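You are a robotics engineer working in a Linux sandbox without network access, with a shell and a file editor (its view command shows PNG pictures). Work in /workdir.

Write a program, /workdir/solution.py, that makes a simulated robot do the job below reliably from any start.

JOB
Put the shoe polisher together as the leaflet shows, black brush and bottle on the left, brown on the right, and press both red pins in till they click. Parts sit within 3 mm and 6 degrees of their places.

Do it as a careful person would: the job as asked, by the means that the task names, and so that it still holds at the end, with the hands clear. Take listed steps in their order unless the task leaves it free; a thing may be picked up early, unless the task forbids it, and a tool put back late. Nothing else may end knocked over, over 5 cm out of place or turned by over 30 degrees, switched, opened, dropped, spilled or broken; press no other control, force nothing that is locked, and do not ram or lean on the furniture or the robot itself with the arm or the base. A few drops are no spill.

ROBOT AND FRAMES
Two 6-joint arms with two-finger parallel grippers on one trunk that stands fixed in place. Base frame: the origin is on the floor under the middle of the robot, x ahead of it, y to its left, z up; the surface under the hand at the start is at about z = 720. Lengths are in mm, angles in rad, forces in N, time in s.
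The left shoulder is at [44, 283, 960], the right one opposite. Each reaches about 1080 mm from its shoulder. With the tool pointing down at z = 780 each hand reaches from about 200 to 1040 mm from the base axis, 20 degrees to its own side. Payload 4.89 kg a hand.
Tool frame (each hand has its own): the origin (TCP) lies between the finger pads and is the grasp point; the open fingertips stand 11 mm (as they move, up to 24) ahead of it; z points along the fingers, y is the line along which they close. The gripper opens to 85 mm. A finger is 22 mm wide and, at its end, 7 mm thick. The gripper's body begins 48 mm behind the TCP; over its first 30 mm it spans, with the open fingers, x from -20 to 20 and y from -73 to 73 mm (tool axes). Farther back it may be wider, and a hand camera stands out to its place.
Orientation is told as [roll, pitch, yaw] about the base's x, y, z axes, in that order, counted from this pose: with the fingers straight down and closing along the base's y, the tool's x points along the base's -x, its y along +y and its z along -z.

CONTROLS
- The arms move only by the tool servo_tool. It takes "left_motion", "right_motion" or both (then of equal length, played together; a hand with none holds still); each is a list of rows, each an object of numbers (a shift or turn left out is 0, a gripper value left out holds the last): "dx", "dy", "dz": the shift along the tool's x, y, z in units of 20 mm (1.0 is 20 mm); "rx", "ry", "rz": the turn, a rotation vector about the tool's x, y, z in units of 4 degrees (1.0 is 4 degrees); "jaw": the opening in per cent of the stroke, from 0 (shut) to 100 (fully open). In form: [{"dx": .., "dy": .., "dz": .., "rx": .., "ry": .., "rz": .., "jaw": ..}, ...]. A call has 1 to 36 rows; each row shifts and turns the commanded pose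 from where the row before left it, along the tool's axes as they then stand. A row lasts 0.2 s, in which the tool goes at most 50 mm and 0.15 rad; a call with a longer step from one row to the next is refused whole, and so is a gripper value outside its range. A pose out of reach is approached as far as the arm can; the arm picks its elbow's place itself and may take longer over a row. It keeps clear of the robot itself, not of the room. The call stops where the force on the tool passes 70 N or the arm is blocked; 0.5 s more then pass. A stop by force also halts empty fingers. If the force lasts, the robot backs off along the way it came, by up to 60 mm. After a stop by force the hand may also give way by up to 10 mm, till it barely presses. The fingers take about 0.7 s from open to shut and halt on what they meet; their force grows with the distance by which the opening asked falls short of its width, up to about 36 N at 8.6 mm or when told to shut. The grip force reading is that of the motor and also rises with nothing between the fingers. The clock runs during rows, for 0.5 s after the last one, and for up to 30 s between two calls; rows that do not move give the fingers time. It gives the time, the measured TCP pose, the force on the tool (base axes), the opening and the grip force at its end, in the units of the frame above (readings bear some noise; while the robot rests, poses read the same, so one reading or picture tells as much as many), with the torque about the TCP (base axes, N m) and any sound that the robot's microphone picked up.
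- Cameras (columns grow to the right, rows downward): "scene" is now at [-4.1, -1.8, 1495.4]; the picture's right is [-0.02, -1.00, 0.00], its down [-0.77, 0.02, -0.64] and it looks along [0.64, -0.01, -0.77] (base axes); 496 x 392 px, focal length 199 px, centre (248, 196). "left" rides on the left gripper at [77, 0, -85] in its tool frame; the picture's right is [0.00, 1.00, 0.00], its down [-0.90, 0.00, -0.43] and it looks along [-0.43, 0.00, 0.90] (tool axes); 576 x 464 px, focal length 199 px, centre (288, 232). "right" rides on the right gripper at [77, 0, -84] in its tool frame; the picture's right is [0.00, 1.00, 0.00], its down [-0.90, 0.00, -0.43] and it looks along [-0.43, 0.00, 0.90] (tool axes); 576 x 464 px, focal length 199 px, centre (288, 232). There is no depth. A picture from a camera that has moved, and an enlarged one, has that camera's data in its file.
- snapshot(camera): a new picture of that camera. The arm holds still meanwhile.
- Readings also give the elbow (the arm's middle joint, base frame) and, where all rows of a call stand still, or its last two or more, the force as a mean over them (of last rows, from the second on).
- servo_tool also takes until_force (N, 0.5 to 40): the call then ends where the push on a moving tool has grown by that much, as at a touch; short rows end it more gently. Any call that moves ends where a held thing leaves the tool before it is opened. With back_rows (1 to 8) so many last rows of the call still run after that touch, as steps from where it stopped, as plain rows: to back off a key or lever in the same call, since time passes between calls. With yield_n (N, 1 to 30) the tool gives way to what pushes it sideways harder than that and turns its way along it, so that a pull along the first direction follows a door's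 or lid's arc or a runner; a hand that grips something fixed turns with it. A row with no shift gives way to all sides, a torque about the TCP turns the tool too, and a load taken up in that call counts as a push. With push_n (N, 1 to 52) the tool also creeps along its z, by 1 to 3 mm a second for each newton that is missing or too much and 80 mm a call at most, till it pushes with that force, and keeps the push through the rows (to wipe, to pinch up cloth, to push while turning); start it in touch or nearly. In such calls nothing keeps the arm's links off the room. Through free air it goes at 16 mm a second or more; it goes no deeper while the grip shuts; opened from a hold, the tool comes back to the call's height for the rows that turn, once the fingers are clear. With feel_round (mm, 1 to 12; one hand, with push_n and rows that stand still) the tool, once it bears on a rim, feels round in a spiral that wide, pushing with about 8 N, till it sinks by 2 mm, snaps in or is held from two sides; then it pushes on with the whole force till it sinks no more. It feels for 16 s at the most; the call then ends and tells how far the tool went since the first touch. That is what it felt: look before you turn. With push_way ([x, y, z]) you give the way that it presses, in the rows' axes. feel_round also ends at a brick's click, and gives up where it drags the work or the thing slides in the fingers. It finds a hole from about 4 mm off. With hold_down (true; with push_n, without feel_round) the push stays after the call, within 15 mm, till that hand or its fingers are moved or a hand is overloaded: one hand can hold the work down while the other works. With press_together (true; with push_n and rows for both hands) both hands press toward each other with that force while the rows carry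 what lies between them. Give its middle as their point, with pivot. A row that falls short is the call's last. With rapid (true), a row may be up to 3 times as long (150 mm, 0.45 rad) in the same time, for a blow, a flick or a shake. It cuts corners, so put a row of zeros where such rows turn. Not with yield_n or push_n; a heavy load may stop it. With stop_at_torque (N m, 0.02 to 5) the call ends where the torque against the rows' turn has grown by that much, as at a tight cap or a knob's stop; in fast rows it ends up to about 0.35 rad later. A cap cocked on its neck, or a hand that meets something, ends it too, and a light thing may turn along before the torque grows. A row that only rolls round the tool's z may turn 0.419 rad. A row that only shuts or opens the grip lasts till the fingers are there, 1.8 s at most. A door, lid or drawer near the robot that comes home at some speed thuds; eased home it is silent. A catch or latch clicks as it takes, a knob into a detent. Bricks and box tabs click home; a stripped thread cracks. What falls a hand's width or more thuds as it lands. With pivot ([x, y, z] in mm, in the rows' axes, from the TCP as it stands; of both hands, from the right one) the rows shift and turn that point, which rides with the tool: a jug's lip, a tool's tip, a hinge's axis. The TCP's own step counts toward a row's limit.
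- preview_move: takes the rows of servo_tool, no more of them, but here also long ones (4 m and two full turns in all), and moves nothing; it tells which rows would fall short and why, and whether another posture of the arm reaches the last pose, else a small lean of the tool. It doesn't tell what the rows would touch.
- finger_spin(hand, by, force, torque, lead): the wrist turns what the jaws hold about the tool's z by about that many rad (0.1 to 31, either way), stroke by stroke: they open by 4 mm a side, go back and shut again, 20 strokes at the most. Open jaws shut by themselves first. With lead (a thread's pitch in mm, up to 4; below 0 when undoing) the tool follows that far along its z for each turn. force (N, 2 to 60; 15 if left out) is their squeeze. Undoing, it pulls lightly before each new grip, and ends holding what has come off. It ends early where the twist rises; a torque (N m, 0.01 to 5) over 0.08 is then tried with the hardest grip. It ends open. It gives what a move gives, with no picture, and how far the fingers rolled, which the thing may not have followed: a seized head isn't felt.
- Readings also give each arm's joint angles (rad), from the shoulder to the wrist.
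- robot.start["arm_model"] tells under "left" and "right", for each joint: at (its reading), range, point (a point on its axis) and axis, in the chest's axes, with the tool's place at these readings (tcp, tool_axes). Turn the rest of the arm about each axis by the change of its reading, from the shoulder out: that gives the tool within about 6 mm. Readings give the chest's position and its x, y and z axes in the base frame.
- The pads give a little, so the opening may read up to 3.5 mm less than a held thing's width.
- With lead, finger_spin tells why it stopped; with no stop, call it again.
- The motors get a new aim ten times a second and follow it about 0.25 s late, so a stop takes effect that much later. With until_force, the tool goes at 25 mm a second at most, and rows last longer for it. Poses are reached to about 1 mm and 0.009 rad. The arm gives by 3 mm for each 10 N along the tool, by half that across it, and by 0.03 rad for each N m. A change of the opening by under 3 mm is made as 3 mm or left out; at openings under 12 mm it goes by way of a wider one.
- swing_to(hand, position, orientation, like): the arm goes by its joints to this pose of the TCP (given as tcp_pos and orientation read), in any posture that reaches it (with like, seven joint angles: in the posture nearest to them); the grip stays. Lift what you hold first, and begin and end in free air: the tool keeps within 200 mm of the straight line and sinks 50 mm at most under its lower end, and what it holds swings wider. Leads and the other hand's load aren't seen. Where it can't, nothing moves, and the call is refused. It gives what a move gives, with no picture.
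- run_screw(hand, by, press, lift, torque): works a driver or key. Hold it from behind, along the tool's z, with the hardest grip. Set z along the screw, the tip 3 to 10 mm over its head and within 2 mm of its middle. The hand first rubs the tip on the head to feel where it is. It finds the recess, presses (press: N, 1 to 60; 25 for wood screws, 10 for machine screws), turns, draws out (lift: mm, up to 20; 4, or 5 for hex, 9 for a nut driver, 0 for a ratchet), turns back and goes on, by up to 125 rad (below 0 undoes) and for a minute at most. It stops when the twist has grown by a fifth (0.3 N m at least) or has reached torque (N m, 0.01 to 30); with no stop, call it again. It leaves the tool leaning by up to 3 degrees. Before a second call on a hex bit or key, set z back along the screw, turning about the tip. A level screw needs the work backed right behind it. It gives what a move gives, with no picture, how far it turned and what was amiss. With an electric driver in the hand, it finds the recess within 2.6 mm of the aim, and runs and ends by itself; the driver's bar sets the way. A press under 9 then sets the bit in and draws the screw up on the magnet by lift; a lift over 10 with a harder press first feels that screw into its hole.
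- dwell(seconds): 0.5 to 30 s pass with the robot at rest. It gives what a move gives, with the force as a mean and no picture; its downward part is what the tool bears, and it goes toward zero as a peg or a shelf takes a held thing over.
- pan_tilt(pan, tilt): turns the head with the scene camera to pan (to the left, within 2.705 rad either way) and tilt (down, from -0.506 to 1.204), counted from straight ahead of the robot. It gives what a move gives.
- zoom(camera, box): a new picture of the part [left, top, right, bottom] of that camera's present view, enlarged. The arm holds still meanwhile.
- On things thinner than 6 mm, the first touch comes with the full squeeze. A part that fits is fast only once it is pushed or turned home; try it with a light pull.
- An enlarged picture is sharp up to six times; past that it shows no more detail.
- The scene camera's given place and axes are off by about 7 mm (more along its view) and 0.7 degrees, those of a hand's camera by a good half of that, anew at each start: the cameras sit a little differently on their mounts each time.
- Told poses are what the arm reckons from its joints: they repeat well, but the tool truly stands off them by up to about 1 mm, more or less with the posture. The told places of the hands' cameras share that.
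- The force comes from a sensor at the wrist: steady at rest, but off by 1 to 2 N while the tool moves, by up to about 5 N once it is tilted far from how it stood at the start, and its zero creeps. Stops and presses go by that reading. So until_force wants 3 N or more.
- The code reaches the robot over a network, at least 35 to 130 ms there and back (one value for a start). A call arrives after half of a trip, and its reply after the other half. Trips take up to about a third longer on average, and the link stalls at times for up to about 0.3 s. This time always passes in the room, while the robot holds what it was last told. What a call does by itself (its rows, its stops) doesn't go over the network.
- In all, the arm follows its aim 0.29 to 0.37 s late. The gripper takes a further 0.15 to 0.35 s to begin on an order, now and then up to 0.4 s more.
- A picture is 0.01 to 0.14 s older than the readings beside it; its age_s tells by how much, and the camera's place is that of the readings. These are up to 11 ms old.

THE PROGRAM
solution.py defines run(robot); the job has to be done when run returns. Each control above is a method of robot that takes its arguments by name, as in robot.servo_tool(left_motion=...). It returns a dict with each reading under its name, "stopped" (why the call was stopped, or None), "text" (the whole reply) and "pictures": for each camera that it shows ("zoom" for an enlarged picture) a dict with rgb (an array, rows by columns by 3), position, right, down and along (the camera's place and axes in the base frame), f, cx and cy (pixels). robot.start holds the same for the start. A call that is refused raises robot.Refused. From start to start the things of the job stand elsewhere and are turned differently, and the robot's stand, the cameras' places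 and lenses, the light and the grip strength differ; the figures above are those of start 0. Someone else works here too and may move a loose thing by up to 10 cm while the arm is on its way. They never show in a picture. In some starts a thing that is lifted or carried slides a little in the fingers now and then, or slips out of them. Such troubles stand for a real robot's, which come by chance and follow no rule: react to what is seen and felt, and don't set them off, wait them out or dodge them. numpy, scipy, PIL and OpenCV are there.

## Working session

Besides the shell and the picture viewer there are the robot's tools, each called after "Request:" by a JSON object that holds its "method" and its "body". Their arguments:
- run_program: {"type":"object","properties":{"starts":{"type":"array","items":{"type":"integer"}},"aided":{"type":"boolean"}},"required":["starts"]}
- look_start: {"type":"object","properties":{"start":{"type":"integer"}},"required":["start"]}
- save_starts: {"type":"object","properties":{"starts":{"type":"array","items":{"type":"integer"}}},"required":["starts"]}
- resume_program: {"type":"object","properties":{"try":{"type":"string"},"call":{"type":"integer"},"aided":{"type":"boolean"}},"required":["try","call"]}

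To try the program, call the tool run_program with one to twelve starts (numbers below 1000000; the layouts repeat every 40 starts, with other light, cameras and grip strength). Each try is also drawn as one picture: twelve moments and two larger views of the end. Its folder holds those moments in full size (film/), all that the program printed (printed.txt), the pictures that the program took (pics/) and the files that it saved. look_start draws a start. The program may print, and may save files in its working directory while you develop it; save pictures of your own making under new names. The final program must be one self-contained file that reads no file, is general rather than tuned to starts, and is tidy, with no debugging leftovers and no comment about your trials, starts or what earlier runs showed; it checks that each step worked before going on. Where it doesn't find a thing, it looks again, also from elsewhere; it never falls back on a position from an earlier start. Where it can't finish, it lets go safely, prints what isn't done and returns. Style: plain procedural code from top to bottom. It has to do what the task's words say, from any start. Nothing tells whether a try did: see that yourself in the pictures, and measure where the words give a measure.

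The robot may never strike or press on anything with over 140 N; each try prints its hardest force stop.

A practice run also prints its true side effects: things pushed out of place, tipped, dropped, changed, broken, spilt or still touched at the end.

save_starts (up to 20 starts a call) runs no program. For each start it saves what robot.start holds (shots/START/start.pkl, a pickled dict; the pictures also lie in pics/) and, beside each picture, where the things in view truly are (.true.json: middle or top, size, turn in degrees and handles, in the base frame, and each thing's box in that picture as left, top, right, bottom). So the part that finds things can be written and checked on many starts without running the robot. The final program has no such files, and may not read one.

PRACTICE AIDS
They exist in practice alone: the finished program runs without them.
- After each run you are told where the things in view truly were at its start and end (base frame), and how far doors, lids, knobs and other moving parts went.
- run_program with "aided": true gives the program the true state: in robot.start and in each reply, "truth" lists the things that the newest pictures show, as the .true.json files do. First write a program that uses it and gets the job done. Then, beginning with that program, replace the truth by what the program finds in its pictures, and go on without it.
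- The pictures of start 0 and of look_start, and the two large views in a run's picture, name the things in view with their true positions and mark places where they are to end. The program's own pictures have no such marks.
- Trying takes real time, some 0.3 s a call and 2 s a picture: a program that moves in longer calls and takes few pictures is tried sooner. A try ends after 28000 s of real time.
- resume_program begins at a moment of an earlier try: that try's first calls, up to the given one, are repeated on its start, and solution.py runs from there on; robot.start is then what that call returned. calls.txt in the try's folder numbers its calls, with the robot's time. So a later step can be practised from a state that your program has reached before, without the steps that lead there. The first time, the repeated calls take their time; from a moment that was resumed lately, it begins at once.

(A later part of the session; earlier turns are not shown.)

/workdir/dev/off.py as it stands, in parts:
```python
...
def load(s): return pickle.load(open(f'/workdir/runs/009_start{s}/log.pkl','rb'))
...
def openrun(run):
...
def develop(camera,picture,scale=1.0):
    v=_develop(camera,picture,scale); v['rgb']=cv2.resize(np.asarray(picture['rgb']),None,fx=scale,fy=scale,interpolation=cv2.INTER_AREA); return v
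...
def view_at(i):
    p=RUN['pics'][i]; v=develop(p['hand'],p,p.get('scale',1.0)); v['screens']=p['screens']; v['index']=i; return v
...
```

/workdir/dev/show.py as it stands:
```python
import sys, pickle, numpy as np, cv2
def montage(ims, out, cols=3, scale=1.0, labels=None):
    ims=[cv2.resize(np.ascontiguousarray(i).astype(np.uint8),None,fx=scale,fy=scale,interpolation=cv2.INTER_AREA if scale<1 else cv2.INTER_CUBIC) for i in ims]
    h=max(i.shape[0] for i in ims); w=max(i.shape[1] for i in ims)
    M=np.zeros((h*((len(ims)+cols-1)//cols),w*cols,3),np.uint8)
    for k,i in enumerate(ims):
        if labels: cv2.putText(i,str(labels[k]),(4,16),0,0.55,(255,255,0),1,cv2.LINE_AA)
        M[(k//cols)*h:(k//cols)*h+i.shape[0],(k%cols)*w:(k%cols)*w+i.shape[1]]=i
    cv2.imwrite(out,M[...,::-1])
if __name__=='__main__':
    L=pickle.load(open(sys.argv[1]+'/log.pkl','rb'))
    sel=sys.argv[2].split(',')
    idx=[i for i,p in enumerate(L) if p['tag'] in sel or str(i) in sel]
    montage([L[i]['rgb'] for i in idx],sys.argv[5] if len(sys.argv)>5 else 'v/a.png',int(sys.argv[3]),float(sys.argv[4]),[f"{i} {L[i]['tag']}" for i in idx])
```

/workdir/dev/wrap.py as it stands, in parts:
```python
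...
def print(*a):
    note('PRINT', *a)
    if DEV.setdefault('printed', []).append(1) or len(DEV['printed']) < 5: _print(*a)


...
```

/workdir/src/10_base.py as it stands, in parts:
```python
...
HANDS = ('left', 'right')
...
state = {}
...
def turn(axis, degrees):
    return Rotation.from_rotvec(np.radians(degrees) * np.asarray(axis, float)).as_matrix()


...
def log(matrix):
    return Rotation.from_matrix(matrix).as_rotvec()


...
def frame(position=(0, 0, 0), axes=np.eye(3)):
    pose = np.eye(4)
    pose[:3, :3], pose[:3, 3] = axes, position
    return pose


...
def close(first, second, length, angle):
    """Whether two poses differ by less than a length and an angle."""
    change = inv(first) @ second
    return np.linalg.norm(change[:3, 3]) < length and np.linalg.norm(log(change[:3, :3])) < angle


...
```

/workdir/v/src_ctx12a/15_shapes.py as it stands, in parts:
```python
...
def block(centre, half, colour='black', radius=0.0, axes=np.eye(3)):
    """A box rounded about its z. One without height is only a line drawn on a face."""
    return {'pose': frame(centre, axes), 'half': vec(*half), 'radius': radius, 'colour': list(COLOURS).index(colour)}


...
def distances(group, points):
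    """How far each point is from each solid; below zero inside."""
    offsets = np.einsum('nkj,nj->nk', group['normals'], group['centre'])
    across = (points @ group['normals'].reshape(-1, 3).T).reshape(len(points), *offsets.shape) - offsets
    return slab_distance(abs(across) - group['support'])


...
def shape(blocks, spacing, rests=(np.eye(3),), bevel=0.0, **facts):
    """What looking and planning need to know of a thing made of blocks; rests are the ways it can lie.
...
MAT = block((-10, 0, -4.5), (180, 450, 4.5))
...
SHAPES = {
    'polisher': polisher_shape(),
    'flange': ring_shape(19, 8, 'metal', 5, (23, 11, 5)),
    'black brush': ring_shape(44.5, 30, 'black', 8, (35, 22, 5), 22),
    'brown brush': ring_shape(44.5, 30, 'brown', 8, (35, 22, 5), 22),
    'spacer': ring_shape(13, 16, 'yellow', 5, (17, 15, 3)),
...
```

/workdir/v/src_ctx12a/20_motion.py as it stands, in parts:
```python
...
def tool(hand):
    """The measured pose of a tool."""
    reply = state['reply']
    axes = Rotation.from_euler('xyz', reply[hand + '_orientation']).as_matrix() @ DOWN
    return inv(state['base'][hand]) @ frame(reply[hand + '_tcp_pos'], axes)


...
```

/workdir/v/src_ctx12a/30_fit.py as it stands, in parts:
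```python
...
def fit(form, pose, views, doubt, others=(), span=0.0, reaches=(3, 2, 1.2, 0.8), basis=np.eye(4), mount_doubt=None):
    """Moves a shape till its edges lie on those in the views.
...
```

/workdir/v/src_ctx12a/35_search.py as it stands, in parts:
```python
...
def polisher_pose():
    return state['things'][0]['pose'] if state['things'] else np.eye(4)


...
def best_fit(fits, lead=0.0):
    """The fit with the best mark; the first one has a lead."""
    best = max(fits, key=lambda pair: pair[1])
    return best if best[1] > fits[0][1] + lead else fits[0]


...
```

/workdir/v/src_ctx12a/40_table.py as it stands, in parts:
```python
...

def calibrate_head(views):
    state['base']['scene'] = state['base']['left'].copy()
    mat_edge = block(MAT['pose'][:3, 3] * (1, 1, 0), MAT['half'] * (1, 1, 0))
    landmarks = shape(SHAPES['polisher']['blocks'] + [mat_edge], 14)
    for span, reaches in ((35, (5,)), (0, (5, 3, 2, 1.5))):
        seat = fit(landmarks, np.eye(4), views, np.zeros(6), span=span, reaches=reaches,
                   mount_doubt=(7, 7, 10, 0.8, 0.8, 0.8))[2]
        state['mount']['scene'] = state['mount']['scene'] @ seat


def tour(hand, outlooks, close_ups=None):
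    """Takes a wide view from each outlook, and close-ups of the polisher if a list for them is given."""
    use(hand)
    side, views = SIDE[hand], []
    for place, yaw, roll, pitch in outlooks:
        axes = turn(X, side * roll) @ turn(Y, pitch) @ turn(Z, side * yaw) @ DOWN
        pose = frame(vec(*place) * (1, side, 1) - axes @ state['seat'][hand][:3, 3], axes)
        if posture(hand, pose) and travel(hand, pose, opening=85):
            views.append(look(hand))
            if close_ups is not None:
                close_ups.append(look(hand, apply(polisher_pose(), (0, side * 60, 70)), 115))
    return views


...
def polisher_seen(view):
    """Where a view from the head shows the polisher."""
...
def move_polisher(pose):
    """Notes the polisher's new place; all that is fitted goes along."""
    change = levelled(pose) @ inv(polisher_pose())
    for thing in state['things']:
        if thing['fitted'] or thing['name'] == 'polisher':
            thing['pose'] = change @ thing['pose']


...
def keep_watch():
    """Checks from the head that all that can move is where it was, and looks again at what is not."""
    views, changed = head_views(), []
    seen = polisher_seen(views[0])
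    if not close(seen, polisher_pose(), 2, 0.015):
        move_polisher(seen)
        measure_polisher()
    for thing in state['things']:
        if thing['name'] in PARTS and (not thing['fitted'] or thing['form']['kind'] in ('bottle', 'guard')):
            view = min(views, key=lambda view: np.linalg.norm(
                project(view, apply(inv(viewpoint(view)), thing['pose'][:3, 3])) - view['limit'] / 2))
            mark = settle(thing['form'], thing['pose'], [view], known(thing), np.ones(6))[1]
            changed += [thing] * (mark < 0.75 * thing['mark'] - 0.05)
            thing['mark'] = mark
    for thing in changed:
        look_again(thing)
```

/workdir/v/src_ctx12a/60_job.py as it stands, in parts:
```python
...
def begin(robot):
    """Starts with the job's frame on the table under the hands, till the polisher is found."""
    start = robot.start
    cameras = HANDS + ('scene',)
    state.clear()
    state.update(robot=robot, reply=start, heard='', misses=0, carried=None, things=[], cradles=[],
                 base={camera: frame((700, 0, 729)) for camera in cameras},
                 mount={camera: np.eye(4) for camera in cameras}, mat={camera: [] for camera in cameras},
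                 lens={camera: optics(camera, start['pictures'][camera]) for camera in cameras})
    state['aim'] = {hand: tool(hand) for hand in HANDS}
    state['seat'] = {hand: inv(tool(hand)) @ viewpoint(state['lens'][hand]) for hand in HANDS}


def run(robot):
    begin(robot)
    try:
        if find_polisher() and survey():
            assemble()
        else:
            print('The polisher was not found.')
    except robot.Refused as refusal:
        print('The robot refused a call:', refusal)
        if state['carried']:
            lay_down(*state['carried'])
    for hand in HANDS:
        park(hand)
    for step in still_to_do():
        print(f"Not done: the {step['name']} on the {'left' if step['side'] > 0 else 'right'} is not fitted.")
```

```bash
cd /workdir; export OMP_NUM_THREADS=1; nproc; cat > v/t.py <<'E'
exec(open('/workdir/dev/off.py').read())
import json, os
from PIL import Image
def d(p): return f"{p[0,3]:5.1f} {p[1,3]:5.1f} {np.degrees(log(p[:3,:3])[2]):5.2f}"
def new(views):
    state['base']['scene'] = state['base']['left'].copy()
    mat_edge = block(MAT['pose'][:3, 3] * (1, 1, 0), MAT['half'] * (1, 1, 0))
    landmarks, doubt, fits = shape(SHAPES['polisher']['blocks'] + [mat_edge], 14), (7, 7, 10, 0.8, 0.8, 0.8), []
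    rough = fit(landmarks, np.eye(4), views, np.zeros(6), span=35, reaches=(5,), mount_doubt=doubt)[2]
    for nod in (0, -0.25, 0.25, -0.5, 0.5):
        state['mount']['scene'] = rough @ frame(axes=turn(X, nod))
        _, support, seat = fit(landmarks, np.eye(4), views, np.zeros(6), reaches=(5, 4, 3, 2, 1.5), mount_doubt=doubt)
        fits.append((state['mount']['scene'] @ seat, support))
    state['mount']['scene'] = best_fit(fits)[0]
    return [round(f[1],2) for f in fits]
def test(tag,views):
    state['things']=state['things'][:1]; out=[tag]
    for f in (calibrate_head,new):
        state['mount']['scene']=np.eye(4); t=time.time(); r=f(views); t=time.time()-t
        out.append(f"| {d(polisher_seen(views[0]))} mount {state['mount']['scene'][:3,3].round()} {t:.1f}s {r or ''}")
    print(*out,flush=True)
if sys.argv[1]=='x':
    openrun('055_start146')
    def pic(n):
        j=json.load(open(f'runs/054_start146/pics/{n:03d}_zoom.json')); j['rgb']=np.asarray(Image.open(f'runs/054_start146/pics/{n:03d}_zoom.png').convert('RGB')); return j
    def V(n):
        v=develop('scene',pic(n)); v['screens']=RUN['pics'][29]['screens']; return v
    test('054_146',[V(n) for n in (70,71,72,73)])
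else:
  for r in sys.argv[1:]:
    try:
        openrun(r); idx=[i for i,p in enumerate(RUN['pics']) if p['hand']=='scene' and 'survey' in p['tag']][:4]
    except Exception as e: continue
    if len(idx)==4: test(r,[view_at(i) for i in idx])
E
timeout 100 python3 v/t.py x; R=$(ls -d runs/0[34]*/log.pkl | cut -d/ -f2); echo $R | wc -w; echo $R | tr ' ' '\n' | timeout 450 xargs -P 4 -n 8 python3 v/t.py 2>&1 | cut -c1-200
```

```text
1
054_146 |   4.2   0.3  0.00 mount [ -8. -19. -15.] 0.2s  |  -0.1   0.0  0.02 mount [ -4. -36. -22.] 0.6s [np.float64(0.56), np.float64(0.61), np.float64(0.53), np.float64(0.6), np.float64(0.39)]
74
031_start90 |   5.0   0.2  0.01 mount [ -4. -12.  -8.] 0.4s  |  -0.2  -0.0 -0.18 mount [ -3. -31. -13.] 1.2s [np.float64(0.62), np.float64(0.64), np.float64(0.62), np.float64(0.64), np.float64(0.4)]
036_start139 |   0.3   0.0 -0.02 mount [ 4. -0.  7.] 0.5s  |   0.3   0.0 -0.02 mount [ 4. -0.  7.] 1.2s [np.float64(0.76), np.float64(0.62), np.float64(0.56), np.float64(0.35), np.float64(0.42)]
030_start80 |   0.2  -0.0 -0.03 mount [-1.  3. -3.] 0.4s  |   0.2  -0.0 -0.03 mount [-1.  3. -3.] 1.0s [np.float64(0.77), np.float64(0.77), np.float64(0.57), np.float64(0.44), np.float64(0.37)]
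035_start139 |   0.3  -0.0 -0.03 mount [ 3. -0.  7.] 0.5s  |   0.3  -0.0 -0.03 mount [ 3. -0.  7.] 1.2s [np.float64(0.75), np.float64(0.6), np.float64(0.56), np.float64(0.33), np.float64(0.42)]
031_start91 |   0.2  -0.0 -0.06 mount [ 8. -2.  7.] 0.5s  |   0.2  -0.0 -0.06 mount [ 8. -2.  7.] 1.3s [np.float64(0.8), np.float64(0.63), np.float64(0.56), np.float64(0.37), np.float64(0.53)]
036_start165 |   0.2   0.0 -0.05 mount [-6. -1.  4.] 0.5s  |   0.2   0.0 -0.05 mount [-6. -1.  4.] 1.1s [np.float64(0.75), np.float64(0.63), np.float64(0.55), np.float64(0.36), np.float64(0.43)]
030_start82 |   0.3   0.0 -0.05 mount [-0.  1.  9.] 0.4s  |   0.3   0.0 -0.05 mount [-0.  1.  9.] 1.3s [np.float64(0.78), np.float64(0.6), np.float64(0.56), np.float64(0.34), np.float64(0.4)]
035_start168 |   0.1  -0.0 -0.04 mount [-6.  1. -1.] 0.4s  |   0.1  -0.0 -0.04 mount [-6.  1. -1.] 1.1s [np.float64(0.78), np.float64(0.62), np.float64(0.54), np.float64(0.36), np.float64(0.37)]
031_start92 |   0.9  -0.0 -0.26 mount [19.  0. -3.] 0.3s  |   0.0  -0.1 -0.02 mount [  1.   6. -16.] 1.3s [np.float64(0.6), np.float64(0.78), np.float64(0.57), np.float64(0.61), np.float64(0.38)]
036_start168 |   0.2   0.0 -0.03 mount [-6.  1. -1.] 0.4s  |   0.2   0.0 -0.03 mount [-6.  1. -1.] 1.3s [np.float64(0.78), np.float64(0.61), np.float64(0.55), np.float64(0.36), np.float64(0.41)]
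030_start83 |   0.2   0.0 -0.12 mount [-5. -3. -4.] 0.5s  |   0.2   0.0 -0.12 mount [-5. -3. -4.] 0.9s [np.float64(0.79), np.float64(0.79), np.float64(0.59), np.float64(0.34), np.float64(0.42)]
035_start91 |   0.2   0.0 -0.06 mount [ 8. -3.  7.] 0.4s  |   0.2   0.0 -0.06 mount [ 8. -3.  7.] 1.3s [np.float64(0.79), np.float64(0.63), np.float64(0.54), np.float64(0.36), np.float64(0.47)]
031_start93 |   0.1  -0.0 -0.06 mount [  7.   1. -13.] 0.5s  |   0.1  -0.0 -0.06 mount [  7.   1. -13.] 1.2s [np.float64(0.74), np.float64(0.74), np.float64(0.52), np.float64(0.33), np.float64(0.43)]
036_start180 |   0.3  -0.0 -0.08 mount [-12.   4.  -1.] 0.6s  |   0.3  -0.0 -0.07 mount [-12.   5.  -1.] 1.2s [np.float64(0.75), np.float64(0.59), np.float64(0.58), np.float64(0.34), np.float64(0.4)]
030_start85 |   0.5  -0.0 -0.23 mount [-2. -2.  8.] 0.5s  |   0.5  -0.0 -0.23 mount [-2. -2.  8.] 1.3s [np.float64(0.72), np.float64(0.58), np.float64(0.54), np.float64(0.33), np.float64(0.42)]
035_start93 |   0.2  -0.0 -0.08 mount [  7.   1. -13.] 0.4s  |   0.2  -0.0 -0.08 mount [  7.   1. -13.] 1.3s [np.float64(0.75), np.float64(0.75), np.float64(0.5), np.float64(0.32), np.float64(0.43)]
031_start94 |   0.5  -0.0  0.06 mount [ -7.  -1. -13.] 0.4s  |   0.5  -0.0  0.06 mount [ -7.  -1. -13.] 1.2s [np.float64(0.72), np.float64(0.59), np.float64(0.54), np.float64(0.37), np.float64(0.39)]
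036_start93 |   0.2  -0.1 -0.07 mount [  7.   1. -13.] 0.5s  |   0.2  -0.1 -0.07 mount [  7.   1. -13.] 1.1s [np.float64(0.74), np.float64(0.74), np.float64(0.54), np.float64(0.33), np.float64(0.52)]
030_start86 |   0.2   0.0 -0.04 mount [ 2. -1. -6.] 0.3s  |   0.2   0.0 -0.04 mount [ 2. -1. -6.] 1.2s [np.float64(0.76), np.float64(0.76), np.float64(0.56), np.float64(0.34), np.float64(0.4)]
035_start95 |   0.3   0.0 -0.04 mount [ 2. -1.  1.] 0.4s  |   0.3   0.0 -0.03 mount [ 2. -1.  1.] 1.1s [np.float64(0.76), np.float64(0.6), np.float64(0.55), np.float64(0.34), np.float64(0.41)]
031_start95 |   0.2  -0.0 -0.05 mount [ 1. -1.  1.] 0.4s  |   0.2  -0.0 -0.05 mount [ 1. -1.  1.] 1.3s [np.float64(0.76), np.float64(0.58), np.float64(0.56), np.float64(0.34), np.float64(0.41)]
036_start97 |   0.2   0.0 -0.07 mount [ 2.  4. -4.] 0.4s  |   0.2   0.0 -0.07 mount [ 2.  4. -4.] 1.2s [np.float64(0.76), np.float64(0.59), np.float64(0.56), np.float64(0.38), np.float64(0.38)]
030_start87 |   0.3  -0.0  0.01 mount [  5.  -4. -11.] 0.3s  |   0.3  -0.0  0.01 mount [  5.  -4. -11.] 1.2s [np.float64(0.75), np.float64(0.59), np.float64(0.54), np.float64(0.34), np.float64(0.37)]
035_start97 |   0.2   0.0 -0.07 mount [ 2.  4. -4.] 0.4s  |   0.2   0.0 -0.07 mount [ 2.  4. -4.] 1.0s [np.float64(0.77), np.float64(0.58), np.float64(0.55), np.float64(0.38), np.float64(0.38)]
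031_start96 |   6.1   0.2 -0.94 mount [  3. -12. -12.] 0.5s  |   6.2   0.2 -0.94 mount [  3. -12. -12.] 1.2s [np.float64(0.59), np.float64(0.58), np.float64(0.54), np.float64(0.56), np.float64(0.4)]
036_start98 |   0.1   0.0 -0.05 mount [1. 3. 0.] 0.4s  |   0.1   0.0 -0.05 mount [1. 3. 0.] 1.2s [np.float64(0.76), np.float64(0.59), np.float64(0.56), np.float64(0.35), np.float64(0.37)]
030_start88 |   0.3  -0.0 -0.01 mount [-9. 10.  0.] 0.3s  |   0.3  -0.0 -0.01 mount [-9. 10.  0.] 1.3s [np.float64(0.74), np.float64(0.59), np.float64(0.6), np.float64(0.35), np.float64(0.45)]
035_start98 |   0.1   0.0 -0.04 mount [1. 3. 1.] 0.5s  |   0.1   0.0 -0.04 mount [2. 3. 1.] 1.0s [np.float64(0.76), np.float64(0.6), np.float64(0.56), np.float64(0.34), np.float64(0.42)]
031_start97 |   0.1  -0.0 -0.10 mount [ 3.  4. -4.] 0.6s  |   0.1  -0.0 -0.10 mount [ 3.  4. -4.] 1.1s [np.float64(0.77), np.float64(0.6), np.float64(0.54), np.float64(0.37), np.float64(0.38)]
036_start99 |   1.8  -0.1 -0.35 mount [ -9. -12. -19.] 0.3s  |   0.5  -0.1 -0.06 mount [ -0.  -0. -21.] 1.3s [np.float64(0.65), np.float64(0.6), np.float64(0.57), np.float64(0.6), np.float64(0.39)]
030_start89 |   0.2   0.0 -0.04 mount [1. 6. 3.] 0.4s  |   0.2   0.0 -0.04 mount [1. 6. 3.] 1.1s [np.float64(0.77), np.float64(0.62), np.float64(0.54), np.float64(0.36), np.float64(0.42)]
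035_start99 |   0.5   0.0 -0.05 mount [  0.   0. -21.] 0.4s  |   0.5   0.0 -0.05 mount [  0.   0. -21.] 1.3s [np.float64(0.74), np.float64(0.61), np.float64(0.56), np.float64(0.35), np.float64(0.4)]
037_start60 |   0.3   0.0 -0.06 mount [-3.  5. -1.] 0.4s  |   0.3   0.0 -0.06 mount [-3.  5. -1.] 1.4s [np.float64(0.76), np.float64(0.6), np.float64(0.57), np.float64(0.33), np.float64(0.42)]
039_start104 |   0.3  -0.0 -0.03 mount [ 1.  5. -7.] 0.5s  |   0.3  -0.0 -0.03 mount [ 1.  5. -7.] 1.3s [np.float64(0.73), np.float64(0.57), np.float64(0.55), np.float64(0.32), np.float64(0.41)]
038_start100 |   0.9   0.1  0.32 mount [-14.  -8.   2.] 0.5s  |   0.9   0.1  0.32 mount [-14.  -8.   2.] 1.2s [np.float64(0.58), np.float64(0.55), np.float64(0.53), np.float64(0.55), np.float64(0.41)]
040_start128 |   0.2   0.0  0.05 mount [-2.  5.  5.] 0.4s  |   0.2   0.0  0.05 mount [-2.  5.  5.] 1.0s [np.float64(0.77), np.float64(0.62), np.float64(0.54), np.float64(0.37), np.float64(0.4)]
037_start61 |   0.1   0.0 -0.08 mount [ 7.  6. -4.] 0.5s  |   0.1   0.0 -0.08 mount [ 7.  6. -4.] 1.3s [np.float64(0.76), np.float64(0.72), np.float64(0.54), np.float64(0.34), np.float64(0.39)]
039_start120 |   0.0   0.0 -0.03 mount [ -6.  -0. -13.] 0.6s  |   0.0   0.0 -0.03 mount [ -6.  -0. -13.] 1.3s [np.float64(0.8), np.float64(0.8), np.float64(0.62), np.float64(0.36), np.float64(0.42)]
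038_start101 |   0.3   0.0 -0.13 mount [1. 5. 7.] 0.4s  |   0.3   0.0 -0.13 mount [1. 5. 7.] 1.2s [np.float64(0.74), np.float64(0.74), np.float64(0.51), np.float64(0.3), np.float64(0.37)]
040_start129 |   0.5   0.0 -0.10 mount [ 1. -5.  5.] 0.4s  |   0.5   0.0 -0.10 mount [ 1. -5.  5.] 1.2s [np.float64(0.75), np.float64(0.59), np.float64(0.53), np.float64(0.36), np.float64(0.4)]
037_start62 |   0.4   0.1 -0.10 mount [ -5.   9. -13.] 0.3s  |   0.4   0.1 -0.10 mount [ -5.   9. -13.] 1.3s [np.float64(0.75), np.float64(0.6), np.float64(0.52), np.float64(0.5), np.float64(0.4)]
039_start121 |   0.2  -0.0  0.19 mount [ -1.  12. -12.] 0.5s  |   0.3   0.0 -0.07 mount [  2.  11. -15.] 1.1s [np.float64(0.71), np.float64(0.61), np.float64(0.54), np.float64(0.59), np.float64(0.39)]
038_start102 |   0.5   0.0 -0.10 mount [-0. 10. -1.] 0.5s  |   0.5   0.0 -0.10 mount [-0. 10. -1.] 1.3s [np.float64(0.74), np.float64(0.58), np.float64(0.55), np.float64(0.32), np.float64(0.42)]
040_start130 |   0.4  -0.0 -0.07 mount [ 6.  1. -4.] 0.4s  |   0.4  -0.0 -0.07 mount [ 6.  1. -4.] 1.2s [np.float64(0.74), np.float64(0.61), np.float64(0.55), np.float64(0.34), np.float64(0.39)]
037_start63 |   0.3   0.0 -0.03 mount [ 7.  3. -9.] 0.3s  |   0.3   0.0 -0.03 mount [ 7.  3. -9.] 1.3s [np.float64(0.76), np.float64(0.61), np.float64(0.55), np.float64(0.33), np.float64(0.41)]
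039_start122 |   0.2   0.0 -0.06 mount [ 8. -1.  5.] 0.4s  |   0.2   0.0 -0.06 mount [ 8. -1.  5.] 1.2s [np.float64(0.78), np.float64(0.62), np.float64(0.57), np.float64(0.35), np.float64(0.39)]
038_start103 |   0.2   0.0 -0.03 mount [-4.  4.  7.] 0.4s  |   0.2   0.0 -0.03 mount [-4.  4.  7.] 1.2s [np.float64(0.78), np.float64(0.62), np.float64(0.53), np.float64(0.34), np.float64(0.41)]
040_start131 |   0.3  -0.0 -0.07 mount [ 6. -2.  9.] 0.5s  |   0.3  -0.0 -0.07 mount [ 6. -2.  9.] 1.3s [np.float64(0.78), np.float64(0.64), np.float64(0.56), np.float64(0.36), np.float64(0.42)]
037_start64 |   0.3   0.0 -0.10 mount [-1. -3. -6.] 0.2s  |   0.3   0.0 -0.10 mount [-1. -3. -6.] 1.0s [np.float64(0.73), np.float64(0.73), np.float64(0.56), np.float64(0.31), np.float64(0.41)]
039_start123 |   0.3  -0.0 -0.15 mount [ 10.  -5. -20.] 0.5s  |   0.3  -0.0 -0.15 mount [ 10.  -5. -20.] 1.2s [np.float64(0.78), np.float64(0.78), np.float64(0.56), np.float64(0.36), np.float64(0.42)]
038_start104 |   0.2   0.0 -0.09 mount [ 1.  5. -7.] 0.5s  |   0.2   0.0 -0.09 mount [ 1.  5. -7.] 1.2s [np.float64(0.73), np.float64(0.58), np.float64(0.57), np.float64(0.32), np.float64(0.4)]
040_start132 |   0.1  -0.0 -0.01 mount [  4.   5. -11.] 0.6s  |   0.1  -0.0 -0.02 mount [  4.   5. -12.] 1.3s [np.float64(0.77), np.float64(0.77), np.float64(0.58), np.float64(0.55), np.float64(0.37)]
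037_start65 |   0.4  -0.0 -0.06 mount [ 4.  8. -9.] 0.4s  |   0.4  -0.0 -0.06 mount [ 4.  8. -9.] 1.3s [np.float64(0.77), np.float64(0.59), np.float64(0.53), np.float64(0.32), np.float64(0.43)]
039_start124 |   0.1   0.0 -0.07 mount [ 7. -3.  2.] 0.3s  |   0.1   0.0 -0.07 mount [ 7. -3.  2.] 1.3s [np.float64(0.81), np.float64(0.81), np.float64(0.59), np.float64(0.38), np.float64(0.51)]
038_start105 |   0.5   0.0 -0.13 mount [-4.  1.  5.] 0.5s  |   0.5   0.0 -0.12 mount [-4.  1.  5.] 1.0s [np.float64(0.74), np.float64(0.58), np.float64(0.54), np.float64(0.32), np.float64(0.39)]
040_start133 |   0.2  -0.0 -0.02 mount [-1. -4. -2.] 0.3s  |   0.2  -0.0 -0.02 mount [-1. -4. -2.] 1.3s [np.float64(0.74), np.float64(0.74), np.float64(0.54), np.float64(0.33), np.float64(0.53)]
037_start66 |   0.3  -0.0 -0.09 mount [ 7. -1. -9.] 0.4s  |   0.3  -0.0 -0.09 mount [ 7. -1. -9.] 1.2s [np.float64(0.77), np.float64(0.64), np.float64(0.54), np.float64(0.37), np.float64(0.4)]
039_start126 |   0.3   0.1 -0.09 mount [ 2.  8. -1.] 0.4s  |   0.3   0.1 -0.10 mount [ 2.  7. -1.] 1.1s [np.float64(0.72), np.float64(0.72), np.float64(0.53), np.float64(0.31), np.float64(0.37)]
040_start134 |   0.4   0.0 -0.04 mount [ 0. -0.  3.] 0.5s  |   0.4   0.0 -0.04 mount [ 0. -0.  3.] 1.2s [np.float64(0.71), np.float64(0.59), np.float64(0.55), np.float64(0.38), np.float64(0.47)]
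038_start106 |   0.3  -0.0 -0.14 mount [ 8. -5. 13.] 0.5s  |   0.3  -0.0 -0.14 mount [ 8. -5. 13.] 1.3s [np.float64(0.76), np.float64(0.61), np.float64(0.52), np.float64(0.36), np.float64(0.52)]
037_start67 |   0.1   0.0 -0.02 mount [-3. -0. -1.] 0.5s  |   0.1   0.0 -0.02 mount [-3. -0. -1.] 1.2s [np.float64(0.75), np.float64(0.59), np.float64(0.55), np.float64(0.35), np.float64(0.43)]
039_start127 |   0.5   0.0 -0.04 mount [ -7.   3. -10.] 0.5s  |   0.5   0.0 -0.03 mount [ -7.   3. -10.] 1.1s [np.float64(0.74), np.float64(0.6), np.float64(0.55), np.float64(0.33), np.float64(0.36)]
040_start135 |   0.3   0.0 -0.07 mount [ 6. -0.  1.] 0.5s  |   0.3   0.0 -0.07 mount [ 6. -0.  1.] 1.3s [np.float64(0.75), np.float64(0.61), np.float64(0.56), np.float64(0.31), np.float64(0.39)]
038_start107 |   0.3  -0.0 -0.03 mount [ 6. -3. -6.] 0.5s  |   0.3  -0.0 -0.03 mount [ 6. -3. -6.] 1.3s [np.float64(0.76), np.float64(0.59), np.float64(0.56), np.float64(0.37), np.float64(0.46)]
042_start33 |   0.2  -0.0 -0.01 mount [-3. -2.  6.] 0.2s  |   0.2  -0.0 -0.01 mount [-3. -2.  6.] 0.5s [np.float64(0.79), np.float64(0.63), np.float64(0.54), np.float64(0.34), np.float64(0.42)]
043_start136 |   0.3  -0.0 -0.10 mount [-7.  1.  4.] 0.2s  |   0.3  -0.0 -0.09 mount [-7.  1.  4.] 0.5s [np.float64(0.78), np.float64(0.59), np.float64(0.54), np.float64(0.33), np.float64(0.41)]
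043_start137 |   0.4   0.0 -0.10 mount [-8.  3. -3.] 0.2s  |   0.4   0.0 -0.10 mount [-8.  3. -3.] 0.5s [np.float64(0.74), np.float64(0.57), np.float64(0.54), np.float64(0.32), np.float64(0.37)]
043_start138 |   0.2   0.0  0.01 mount [-2. -3.  1.] 0.2s  |   0.2   0.0  0.01 mount [-2. -3.  1.] 0.6s [np.float64(0.76), np.float64(0.59), np.float64(0.54), np.float64(0.35), np.float64(0.44)]
043_start33 |   0.3   0.0 -0.03 mount [-2. -3.  6.] 0.2s  |   0.3   0.0 -0.03 mount [-2. -3.  6.] 0.6s [np.float64(0.79), np.float64(0.63), np.float64(0.54), np.float64(0.35), np.float64(0.43)]
```

```bash
cd /workdir; export OMP_NUM_THREADS=1; python3 - <<'E'
s=open('v/t.py').read()
a=s.index('def new('); b=s.index('def test(')
s=s[:a]+'''def new(views):
    state['base']['scene'] = state['base']['left'].copy()
    mat_edge = block(MAT['pose'][:3, 3] * (1, 1, 0), MAT['half'] * (1, 1, 0))
    landmarks, fits = shape(SHAPES['polisher']['blocks'] + [mat_edge], 14), []
    for nearer, first in product((0, -10, 10, -20, 20), (landmarks, SHAPES['polisher'])):
        state['mount']['scene'] = frame(nearer * Z)
        for form, span, reaches in ((first, 35, (5, 3)), (landmarks, 0, (5, 3, 2, 1.5))):
            _, support, seat = fit(form, np.eye(4), views, np.zeros(6), span=span, reaches=reaches,
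                                   mount_doubt=(7, 7, 7, 0.8, 0.8, 0.8))
            state['mount']['scene'] = state['mount']['scene'] @ seat
        fits.append((state['mount']['scene'], support))
    state['mount']['scene'] = best_fit(fits)[0]
    return [round(100*f[1]) for f in fits]
'''+s[b:]
open('v/t.py','w').write(s)
E
timeout 100 python3 v/t.py x; timeout 400 python3 v/t.py 031_start90 031_start92 031_start96 036_start99 038_start100 039_start121 030_start85 030_start88 039_start123 038_start106 040_start134 | cut -c1-200
```

```text
054_146 |   4.2   0.3  0.00 mount [ -8. -19. -15.] 0.2s  |   0.4  -0.0 -0.07 mount [  1.  -1. -20.] 1.7s [56, 75, 75, 75, 54, 75, 75, 75, 55, 54]
031_start90 |   5.0   0.2  0.01 mount [ -4. -12.  -8.] 0.2s  |   0.3  -0.0 -0.02 mount [ -3.   8. -11.] 1.7s [62, 78, 78, 78, 61, 78, 78, 78, 60, 78]
031_start92 |   0.9  -0.0 -0.26 mount [19.  0. -3.] 0.2s  |   0.0  -0.0 -0.02 mount [  1.   6. -16.] 1.8s [61, 78, 78, 78, 62, 77, 78, 78, 63, 62]
031_start96 |   6.1   0.2 -0.94 mount [  3. -12. -12.] 0.2s  |   0.6  -0.0 -0.13 mount [  4.   8. -14.] 1.8s [55, 74, 74, 74, 54, 74, 74, 74, 54, 54]
036_start99 |   1.8  -0.1 -0.35 mount [ -9. -12. -19.] 0.2s  |   0.4  -0.0 -0.00 mount [  0.   1. -21.] 1.8s [59, 75, 75, 75, 53, 47, 75, 75, 55, 56]
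038_start100 |   0.9   0.1  0.32 mount [-14.  -8.   2.] 0.2s  |   0.3  -0.0 -0.07 mount [  3.  -3. -19.] 1.8s [57, 57, 73, 73, 58, 58, 73, 74, 55, 58]
039_start121 |   0.2  -0.0  0.19 mount [ -1.  12. -12.] 0.2s  |   0.4   0.0 -0.11 mount [  3.  10. -16.] 1.8s [63, 73, 73, 73, 50, 73, 73, 73, 54, 52]
030_start85 |   0.5  -0.0 -0.23 mount [-2. -2.  8.] 0.2s  |   0.5  -0.0 -0.23 mount [-2. -3.  8.] 1.9s [72, 72, 72, 72, 72, 72, 72, 72, 72, 72]
030_start88 |   0.3  -0.0 -0.01 mount [-9. 10.  0.] 0.2s  |   0.3  -0.0 -0.01 mount [-9. 10.  0.] 1.8s [75, 74, 74, 74, 60, 74, 74, 74, 59, 59]
039_start123 |   0.3  -0.0 -0.15 mount [ 10.  -5. -20.] 0.2s  |   0.3  -0.0 -0.15 mount [ 10.  -5. -20.] 1.7s [78, 78, 78, 78, 58, 78, 78, 78, 58, 57]
038_start106 |   0.3  -0.0 -0.14 mount [ 8. -5. 13.] 0.2s  |   0.3  -0.0 -0.14 mount [ 8. -5. 13.] 1.7s [76, 76, 76, 76, 76, 76, 76, 76, 76, 76]
040_start134 |   0.4   0.0 -0.04 mount [ 0. -0.  3.] 0.2s  |   0.5   0.0 -0.04 mount [ 0. -0.  3.] 1.8s [72, 72, 71, 72, 72, 72, 72, 72, 72, 72]
```

```bash
cd /workdir; export OMP_NUM_THREADS=1; python3 - <<'E'
p='src/40_table.py'
s=open(p).read()
a=s.index('def calibrate_head('); b=s.index('def tour(')
s=s[:a]+'''def calibrate_head(views):
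    """Fits the seat of the head's camera to the polisher and the mat; keeps the best fit from several distances."""
    state['base']['scene'] = state['base']['left'].copy()
    mat_edge = block(MAT['pose'][:3, 3] * (1, 1, 0), MAT['half'] * (1, 1, 0))
    landmarks, fits = shape(SHAPES['polisher']['blocks'] + [mat_edge], 14), []
    for nearer in (0, -10, 10, -20, 20):
        state['mount']['scene'] = frame(nearer * Z)
        for form, span, reaches in ((SHAPES['polisher'], 35, (5, 3)), (landmarks, 0, (5, 3, 2, 1.5))):
            _, support, seat = fit(form, np.eye(4), views, np.zeros(6), span=span, reaches=reaches,
                                   mount_doubt=(7, 7, 7, 0.8, 0.8, 0.8))
            state['mount']['scene'] = state['mount']['scene'] @ seat
        fits.append((state['mount']['scene'], support))
    state['mount']['scene'] = best_fit(fits)[0]


'''+s[b:]
old='''    if not close(seen, polisher_pose(), 2, 0.015):
        move_polisher(seen)
'''
new='''    if not any(close(seen, pose, 2, 0.015) for pose in (polisher_pose(), state['checked at'])):
        state['checked at'] = seen
        move_polisher(seen)
'''
assert old in s
s=s.replace(old,new)
open(p,'w').write(s)
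p='src/60_job.py'
s=open(p).read()
old='''    state['aim'] = {hand: tool(hand) for hand in HANDS}
'''
assert old in s
s=s.replace(old,"    state['checked at'] = np.eye(4)\n"+old)
open(p,'w').write(s)
s=open('v/t.py').read()
s=s.replace("for f in (calibrate_head,new):","for f in (calibrate_head,):")
open('v/t.py','w').write(s)
E
timeout 100 python3 v/t.py x; R=$(ls -d runs/0[34]*/log.pkl | cut -d/ -f2); timeout 450 python3 v/t.py $R 2>&1 | awk '{n++; if ($3>0.65||$3<-0.3||$5>0.2||$5<-0.2||$4>0.3||$4<-0.3) print} END {print n}'; cat src/50_plan.py
```

```text
054_146 |   0.4  -0.0 -0.06 mount [  1.  -1. -20.] 0.9s 
030_start85 |   0.5  -0.0 -0.23 mount [-2. -3.  8.] 0.8s 
69
# ---------------------------------------------------------------- planning

MOST_LEAN = 62
STAND_OFF = 55.0
CRUISE = 100.0
TABLE_FRONT = -225.0


def pinch(point, closing, pointing, width, across, deep, cost):
    """A grip whose point of contact lies `across` from the pads' middle and `deep` behind the fingertips."""
    axes = np.c_[np.cross(closing, pointing), closing, pointing]
    pose = frame(point - axes @ vec(across, 0, fingertip(width) - deep), axes)
    return {'pose': pose, 'entry': pose, 'point': point, 'width': width, 'cost': cost}


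def askew(grip, axis, degrees):
    """A grip that is entered a little aslant; the part squares itself as the fingers shut."""
    about = frame(grip['point'], grip['pose'][:3, :3])
    return dict(grip, entry=about @ frame(axes=turn(axis, degrees)) @ inv(about) @ grip['pose'],
                cost=grip['cost'] + 1 + 0.1 * abs(degrees))


def pinches(point, closing, pointing, width, leans, offsets, depths, cost=0.0):
    """Grips that lean about the closing direction; central and deep ones cost least."""
    return [pinch(point, sign * closing, turn(closing, lean) @ pointing, width, across, deep,
                  cost + 0.04 * abs(across) + 0.08 * (max(depths) - deep))
            for sign in (1, -1) for lean in leans for across in offsets for deep in depths]


@lru_cache(maxsize=None)
def grips(name):
    form, centre = SHAPES[name], np.zeros(3)
    if form['kind'] == 'ring' and form['radius'] > 30:
        found = pinches(centre, Z, X, form['thickness'], (0,), (0,), (-16, -21, -26))
        chord = vec(np.sqrt(form['radius'] ** 2 - 40.3 ** 2), 0, 18.5 - form['thickness'] / 2)
        found += [pinch(chord, Y, turn(Y, lean) @ -Z, 80, 11, 0, 4.0) for lean in (35, 45)]
    elif form['kind'] == 'ring':
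        width = 1.94 * form['radius']
        offsets = (0, 5, -5, 8, -8, 9.5, -9.5, 11, -11)
        found = pinches(centre, Y, X, width, (0, 7, -7, 14, -14, 25, -25), offsets, (3, 5, 8))
        found += pinches(centre, Y, X, width, (45, -45), (0, 7, -7, 9, -9), (2, 4, 6), 0.5)
        found += pinches(centre, Y, X, width, (90, -90), (0,), (2.5, 6), 0.5)
    elif form['kind'] == 'pin':
        found = pinches(centre, Y, -Z, 14, (35, 45, 55), (5, -5, 7, -7, 8.5, -8.5), (2.5, 3.3, 4, 5))
        found += pinches(centre, Y, -Z, 14, (0, 90), (0, 7, -7), (3, 5), 0.3)
        found += pinches(-4 * Z, Y, -Z, 14, (125, 135), (0, 3, -3), (2, 3), 0.3)
        found += pinches(-10 * Z, Z, X, 36, (0,), (0, 4, -4, 7, -7), (3, 4.5), 1.0)
    elif form['kind'] == 'bottle':
        found = pinches(6 * Z, Y, -Z, 33.5, (0, 20, 35, 50), (0,), (3, 10))
        found += pinches(29 * Z, Y, -Z, 20, (0, 25, 45), (0,), (6,), 1.0)
        found += pinches(-6 * Z, Y, -Z, 33.5, (70, 90, 115), (0,), (4, 9), 1.0)
    else:
        handle, tongue = form['blocks'][-1]['pose'][:3, 3], form['blocks'][-2]['pose'][:3, 3]
        found = pinches(handle, Y, -Z, 36, range(-30, 91, 10), (0, 4, -4, 7, -7, 9, -9), (2, 3.5, 5.5))
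        found += pinches(handle, Y, -Z, 36, range(-90, -39, 10), (0, 4, -4, 7, -7, 9, -9), (3.5, 5.5), 1.5)
        found += pinches(handle, X, -Z, 14, (0,), (0,), (-2, 5.5), 0.6)
        for side in (1, -1):
            found += pinches(handle - 10 * side * Y, X, -Z, 14, side * vec(35, 45, 55, 70, 85), (4, -4, 7, -7),
                             (3, 6), 1.5)
            found += pinches(tongue - 20 * side * Y, X, side * Y, 8, (0, 25, -25), (0,), (6,), 1.5)
        found += pinches(tongue, Y, -X, 60, range(-20, 71, 10), (0, 4, -4, 8, -8), (0, 2, 4), 1.0)
        coarse = pinches(handle, Y, -Z, 36, range(-30, 91, 15), (0, 6, -6), (4,))
        coarse += pinches(tongue, Y, -X, 60, range(-20, 71, 15), (0, 6, -6), (3,), 1.0)
        found += [askew(grip, axis, sign * degrees) for grip in coarse for sign in (1, -1)
                  for axis, degrees in ((X, 8), (X, 16), (Z, 14))]
    body = solids(form['blocks'])
    return [grip for grip in found if clearance(body, hand_cloud(wider(grip, 6)), grip['pose'], 2) > 0.8]


def wider(grip, extra):
    return min(grip['width'] + extra, 85)


@lru_cache(maxsize=None)
def hand_cloud(opening):
    """Points on the hand's surface in the tool frame, closer together on the fingers."""
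    points = []
    for piece in gripper_shape(opening):
        spacing = 4 if piece['half'][1] < 4 else 9 if piece['pose'][2, 3] > -70 else 16
        points += [solids([piece])['corners'][0], apply(piece['pose'], block_skin(piece, spacing)[:, :3]),
                   apply(piece['pose'], block_edges(piece, spacing)[:, 0])]
    return cloud(np.unique(np.vstack(points).round(2), axis=0))


def room(hand, poses, opening, group, within=8.0):
    """The least distance of hand and arm from a group of solids; -99 where a pose is out of reach."""
    least = within
    for pose in poses:
        arm = posture(hand, pose)
        if not arm:
            return -99.0
        least = min(clearance(group, hand_cloud(opening), pose, least), distance(group, arm['joints']).min() - 58)
        if least < -1:
            break
    return least


def load_room(form, poses, group, within=8.0):
    return min(clearance(group, form['cloud'], pose, within) for pose in poses)


def backed(pose, length):
    return shifted(pose, -length * pose[:3, 2])


def twins(form, pose):
    """The poses in which a shape looks the same."""
    if form['kind'] == 'guard':
        return [pose]
    flips = (0, 180) if form['kind'] == 'ring' else (0,)
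    level = pose[:3, :3]
    if abs(pose[2, 2]) < 0.9:
        level = level @ exp(Z * np.arctan2(-pose[2, 1], -pose[2, 0]))
    return np.array([frame(pose[:3, 3], level @ turn(X, flip) @ turn(Z, spin))
                     for flip in flips for spin in range(0, 360, 15)])


def stances(places, hold, like=None):
    """(cost, the part's pose, the tool's pose) for each way to hold a part so, the most upright first."""
    tools = np.asarray(places) @ hold
    leans = np.degrees(np.arccos(np.clip(-tools[:, 2, 2], -1, 1)))
    camera_inward = tools[:, 0, 0] - tools[:, 1, 0] * np.sign(tools[:, 1, 3])
    costs = (leans / 50) ** 2 + 2 * tools[:, 2, 1] ** 2 + 0.05 * camera_inward
    if like is not None:
        costs += 0.5 * np.linalg.norm(tools[:, :3, :3] - like[:3, :3], axis=(1, 2))
    return [(costs[k], places[k], tools[k]) for k in np.argsort(costs) if leans[k] < MOST_LEAN]


def tightness(space):
    return np.inf if space < -1 else 4 * max(0.7 - space, 0) + 0.3 * max(2.5 - space, 0) + 0.04 * (8 - space)


def cheapest(options, judge):
    """The best of options that come sorted by a lower bound of their cost."""
    best = {'cost': np.inf}
    for bound, *option in options:
        if bound + 0.25 >= best['cost']:
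            break
        result = judge(*option)
        if result and bound + result['cost'] < best['cost']:
            best = dict(result, cost=bound + result['cost'])
    return best if best['cost'] < np.inf else None


def best_lift(hand, pose, opening, ways, around, enough):
    """(room, way) of the first way up on which the hand has enough room, or else of the roomiest."""
    tried = []
    for way in ways:
        tried.append((room(hand, [shifted(pose, way * length) for length in (10, 20, 30)], opening, around), way))
        if tried[-1][0] >= enough:
            break
    return max(tried, key=lambda pair: pair[0])


def plan_pick(hand, thing, grip, options, lifts, around):
    """Where to take a thing with this grip, how wide to open for it, and which way to lift it."""
    everything = join([around, solids(thing['form']['blocks'], thing['pose'])])

    def judge(place, pose):
        closed = room(hand, [pose], grip['width'], around)
        if closed < -1 or not posture(hand, shifted(pose, 30 * Z)):
            return None
        way_in = [backed(pose, length) for length in (0, 7, 16, 30, STAND_OFF)]
        space, opening = max((room(hand, way_in, wider(grip, extra), everything) + 0.02 * extra, wider(grip, extra))
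                             for extra in ((16, 8) if grip['entry'] is grip['pose'] else (24, 16)))
        if space < -0.7:
            return None
        above, lift = best_lift(hand, pose, grip['width'], lifts, around, min(closed, 2.5))
        failures = sum(was == hand and np.linalg.norm(tried[:3, 3] - pose[:3, 3]) < 12 and
                       np.linalg.norm(tried[:3, :3] - pose[:3, :3]) < 0.4 for was, tried in thing['tried'])
        cost = tightness(min(closed, space - 0.3, above)) + 2.5 * failures
        return {'cost': cost, 'from': place, 'pick': pose, 'opening': opening, 'lift': lift}

    return cheapest(options, judge)


def plan_put(hand, form, goal, grip, options, around):
    """How to bring a part home with this grip and get the fingers away again."""
    everything = join([around, solids(form['blocks'], goal['pose'])])

    def judge(place, pose):
        way_in = [shifted(pose, -goal['way'] * length) for length in np.linspace(0, goal['travel'], 5)]
        closed = room(hand, way_in, grip['width'], around)
        if closed < -1 or not posture(hand, shifted(way_in[-1], 25 * Z)):
            return None
        way_out = [backed(pose, length) for length in (0, 7, 16, 30, STAND_OFF)]
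        space, opening = max((room(hand, way_out, wider(grip, extra), everything) + 0.02 * extra, wider(grip, extra))
                             for extra in (12, 7, 4.5))
        return {'cost': tightness(min(closed, space + 1)), 'to': place, 'put': pose, 'release': opening}

    return cheapest(options, judge)


def lift_ways(thing, *left_out):
    """The directions in which a thing comes free of the others, the steepest first."""
    form, pose, group = thing['form'], thing['pose'], join(known(thing, *left_out))
    if form['kind'] != 'ring' and pose[2, 2] > 0.97 and load_room(form, [pose], group) < -2:
        return [Z]
    slanted = [unit(Z + slant * turn(Z, angle) @ X) for slant in (0.6, 2) for angle in range(0, 360, 45)]
    return [way for way in [Z] + slanted * (not cradle(form, pose))
            if load_room(form, [shifted(pose, way * length) for length in (8, 16, 30, 45)], group) > 0.5]


def blocked(thing, goal, left_out=()):
    """The loose things that lie in the way of a part as it goes home."""
    way_in = [shifted(goal['pose'], -goal['way'] * length) for length in np.linspace(0, goal['travel'], 5)]
    return [other for other in without(loose(*PARTS), thing, *left_out)
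            if load_room(thing['form'], way_in, solids(other['form']['blocks'], other['pose'])) < 3]


def plan(thing, goal, left_out=(), hands=HANDS, like=None):
    """The best hand and grip for taking a thing to its goal, or None.

    Without a goal only the pick is planned. A pick near the pose `like` is preferred.
    """
    form, lifts = thing['form'], lift_ways(thing, *left_out)
    if not lifts or goal and blocked(thing, goal, left_out):
        return None
    around, sources = obstacles(thing, *left_out), twins(form, thing['pose'])
    end = goal['pose'] if goal else thing['pose']
    targets, options = twins(form, end), []
    for grip in grips(thing['name']):
        picks = stances(sources, grip['entry'], like)
        puts = picks and (stances(targets, grip['pose']) if goal else [(0.0,)])
        for hand in hands if puts else ():
            across = max(-SIDE[hand] * (thing['pose'][1, 3] + end[1, 3]), 0) / 300
            options.append((grip['cost'] + across + picks[0][0] + puts[0][0], hand, grip, picks, puts))

    def judge(hand, grip, picks, puts):
        pick = plan_pick(hand, thing, grip, picks, lifts, around)
        put = pick and (plan_put(hand, form, goal, grip, puts, around) if goal else {'cost': 0.0})
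        return put and {**pick, **put, 'hand': hand, 'grip': grip, 'goal': goal,
                        'cost': pick['cost'] - picks[0][0] + put['cost'] - puts[0][0]}

    return cheapest(sorted(options, key=lambda option: option[0]), judge)


def route(hand, end, opening, load=None):
    """Way points to a pose that keep the hand and its load off everything, after how much room they lack.

    A load also keeps away from the table's front edge, and is carried lower than an empty hand.
    """
    start, group = state['aim'][hand], join([obstacles(*[load[0]] if load else []), arm_solids(other_hand(hand))])
    home = apply(inv(state['base'][hand]), SHOULDER * (1, SIDE[hand], 1))

    def space(pose):
        least = room(hand, [pose], opening, group, 22)
        if not load:
            return least
        inland = (pose @ load[1])[0, 3] - TABLE_FRONT
        return min(least, load_room(load[0]['form'], [pose @ load[1]], group, 22), max(inland / 5, 10))

    def lowest(pose):
        points = hand_cloud(opening)['bunches'].reshape(-1, 3)
        return apply(pose, np.vstack([points, apply(load[1], load[0]['form']['hull'])]) if load else points)[:, 2].min()

    ends = [(pose[:3, 3], max(space(pose), 0)) for pose in (start, end)]
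    far = apart(start, end) > 130
    rises = [max(CRUISE * (0.6 if load else 1) - lowest(pose), 0) * far for pose in (start, end)]
    ways = [(height, pull) for pull in (0, 70, 140) for height in (0, 40, 80, 130, 190)]
    best = (-np.inf, [end])
    for height, pull in ways if max(rises) else [(None, 0)] + ways:
        points = [end]
        if height is not None:
            level = min(start[2, 3] + rises[0], end[2, 3] + rises[1]) + height
            points = [shifted(pose, max(level - pose[2, 3], rise) * Z + pull * unit((home - pose[:3, 3]) * (1, 1, 0)))
                      for pose, rise in zip((start, end), rises)] + points
        worst = 0.0
        for first, second in zip([start] + points, points):
            for pose in between(hand, first, second, 16):
                wanted = min([20.0] + [near - 1 + 0.1 * max(np.linalg.norm(pose[:3, 3] - spot) - 40, 0) +
                                       0.4 * np.linalg.norm(pose[:2, 3] - spot[:2]) for spot, near in ends])
                worst = min(worst, space(pose) - wanted)
                if worst <= best[0]:
                    break
        if worst > best[0]:
            best = (worst, points)
        if worst > -0.5:
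            break
    return best


def travel(hand, end, opening=None, load=None):
    """Goes to a pose by a free way; tells whether it got there."""
    widest = round(max(gap(hand), opening or 0))
    stopped = move(hand, *route(hand, end, widest, load)[1], opening=opening, rest=2)
    if not stopped and close(end, tool(hand), 15, 0.1) and not close(end, tool(hand), 2.5, 0.02):
        stopped = move(hand, end, rest=1)
    return not stopped and close(end, tool(hand), 4, 0.04)
```

```bash
cd /workdir; export OMP_NUM_THREADS=1; python3 - <<'E'
p='src/60_job.py'
s=open(p).read()
old='''    except robot.Refused as refusal:
        print('The robot refused a call:', refusal)
'''
new='''    except (robot.Refused, ValueError) as trouble:
        print('The work had to be broken off:', trouble)
'''
assert old in s
open(p,'w').write(s.replace(old,new))
E
timeout 300 python3 dev/t_plan.py 055_start146 040_start130 2>&1 | tail | cut -c1-400; ./build.sh; awk 'length>120' solution.py; python3 dev/lint.py; cp solution.py v/final_056.py; cp -r src v/src_ctx12b
```

```text
055_start146 x750: pi:l2.5/56/38 [pin [-122. -331.] aside r1.2(12s) to [-110. -420.]] pi:r2.3/45/48 [guard [ 158. -208.] aside r0.8 to [-140. -240.]] gu:r1.8/55/10 [guard [121. 265.] aside l0.6 to [-140.  240.]] gu:l1.6/45/20  LEFT [] 35s
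040_start130 x700: [brown bottle [ -37. -243.] aside r-0.1 to [-155. -150.]] <brown brush [  94. -334.]> <buff [  95. -402.]> <guard [  62. -253.]> <flange [ -15. -290.]> <spacer [ -14. -391.]> <guard [  87. -253.]> pi:l2.6/48/48 pi:r3.2/38/58 gu:r2.0/54/10 [guard [140. 271.] aside l0.6 to [-140.  240.]] gu:l1.6/45/20  LEFT [] 45s
2243 solution.py
unused top ['run']
dups []
```

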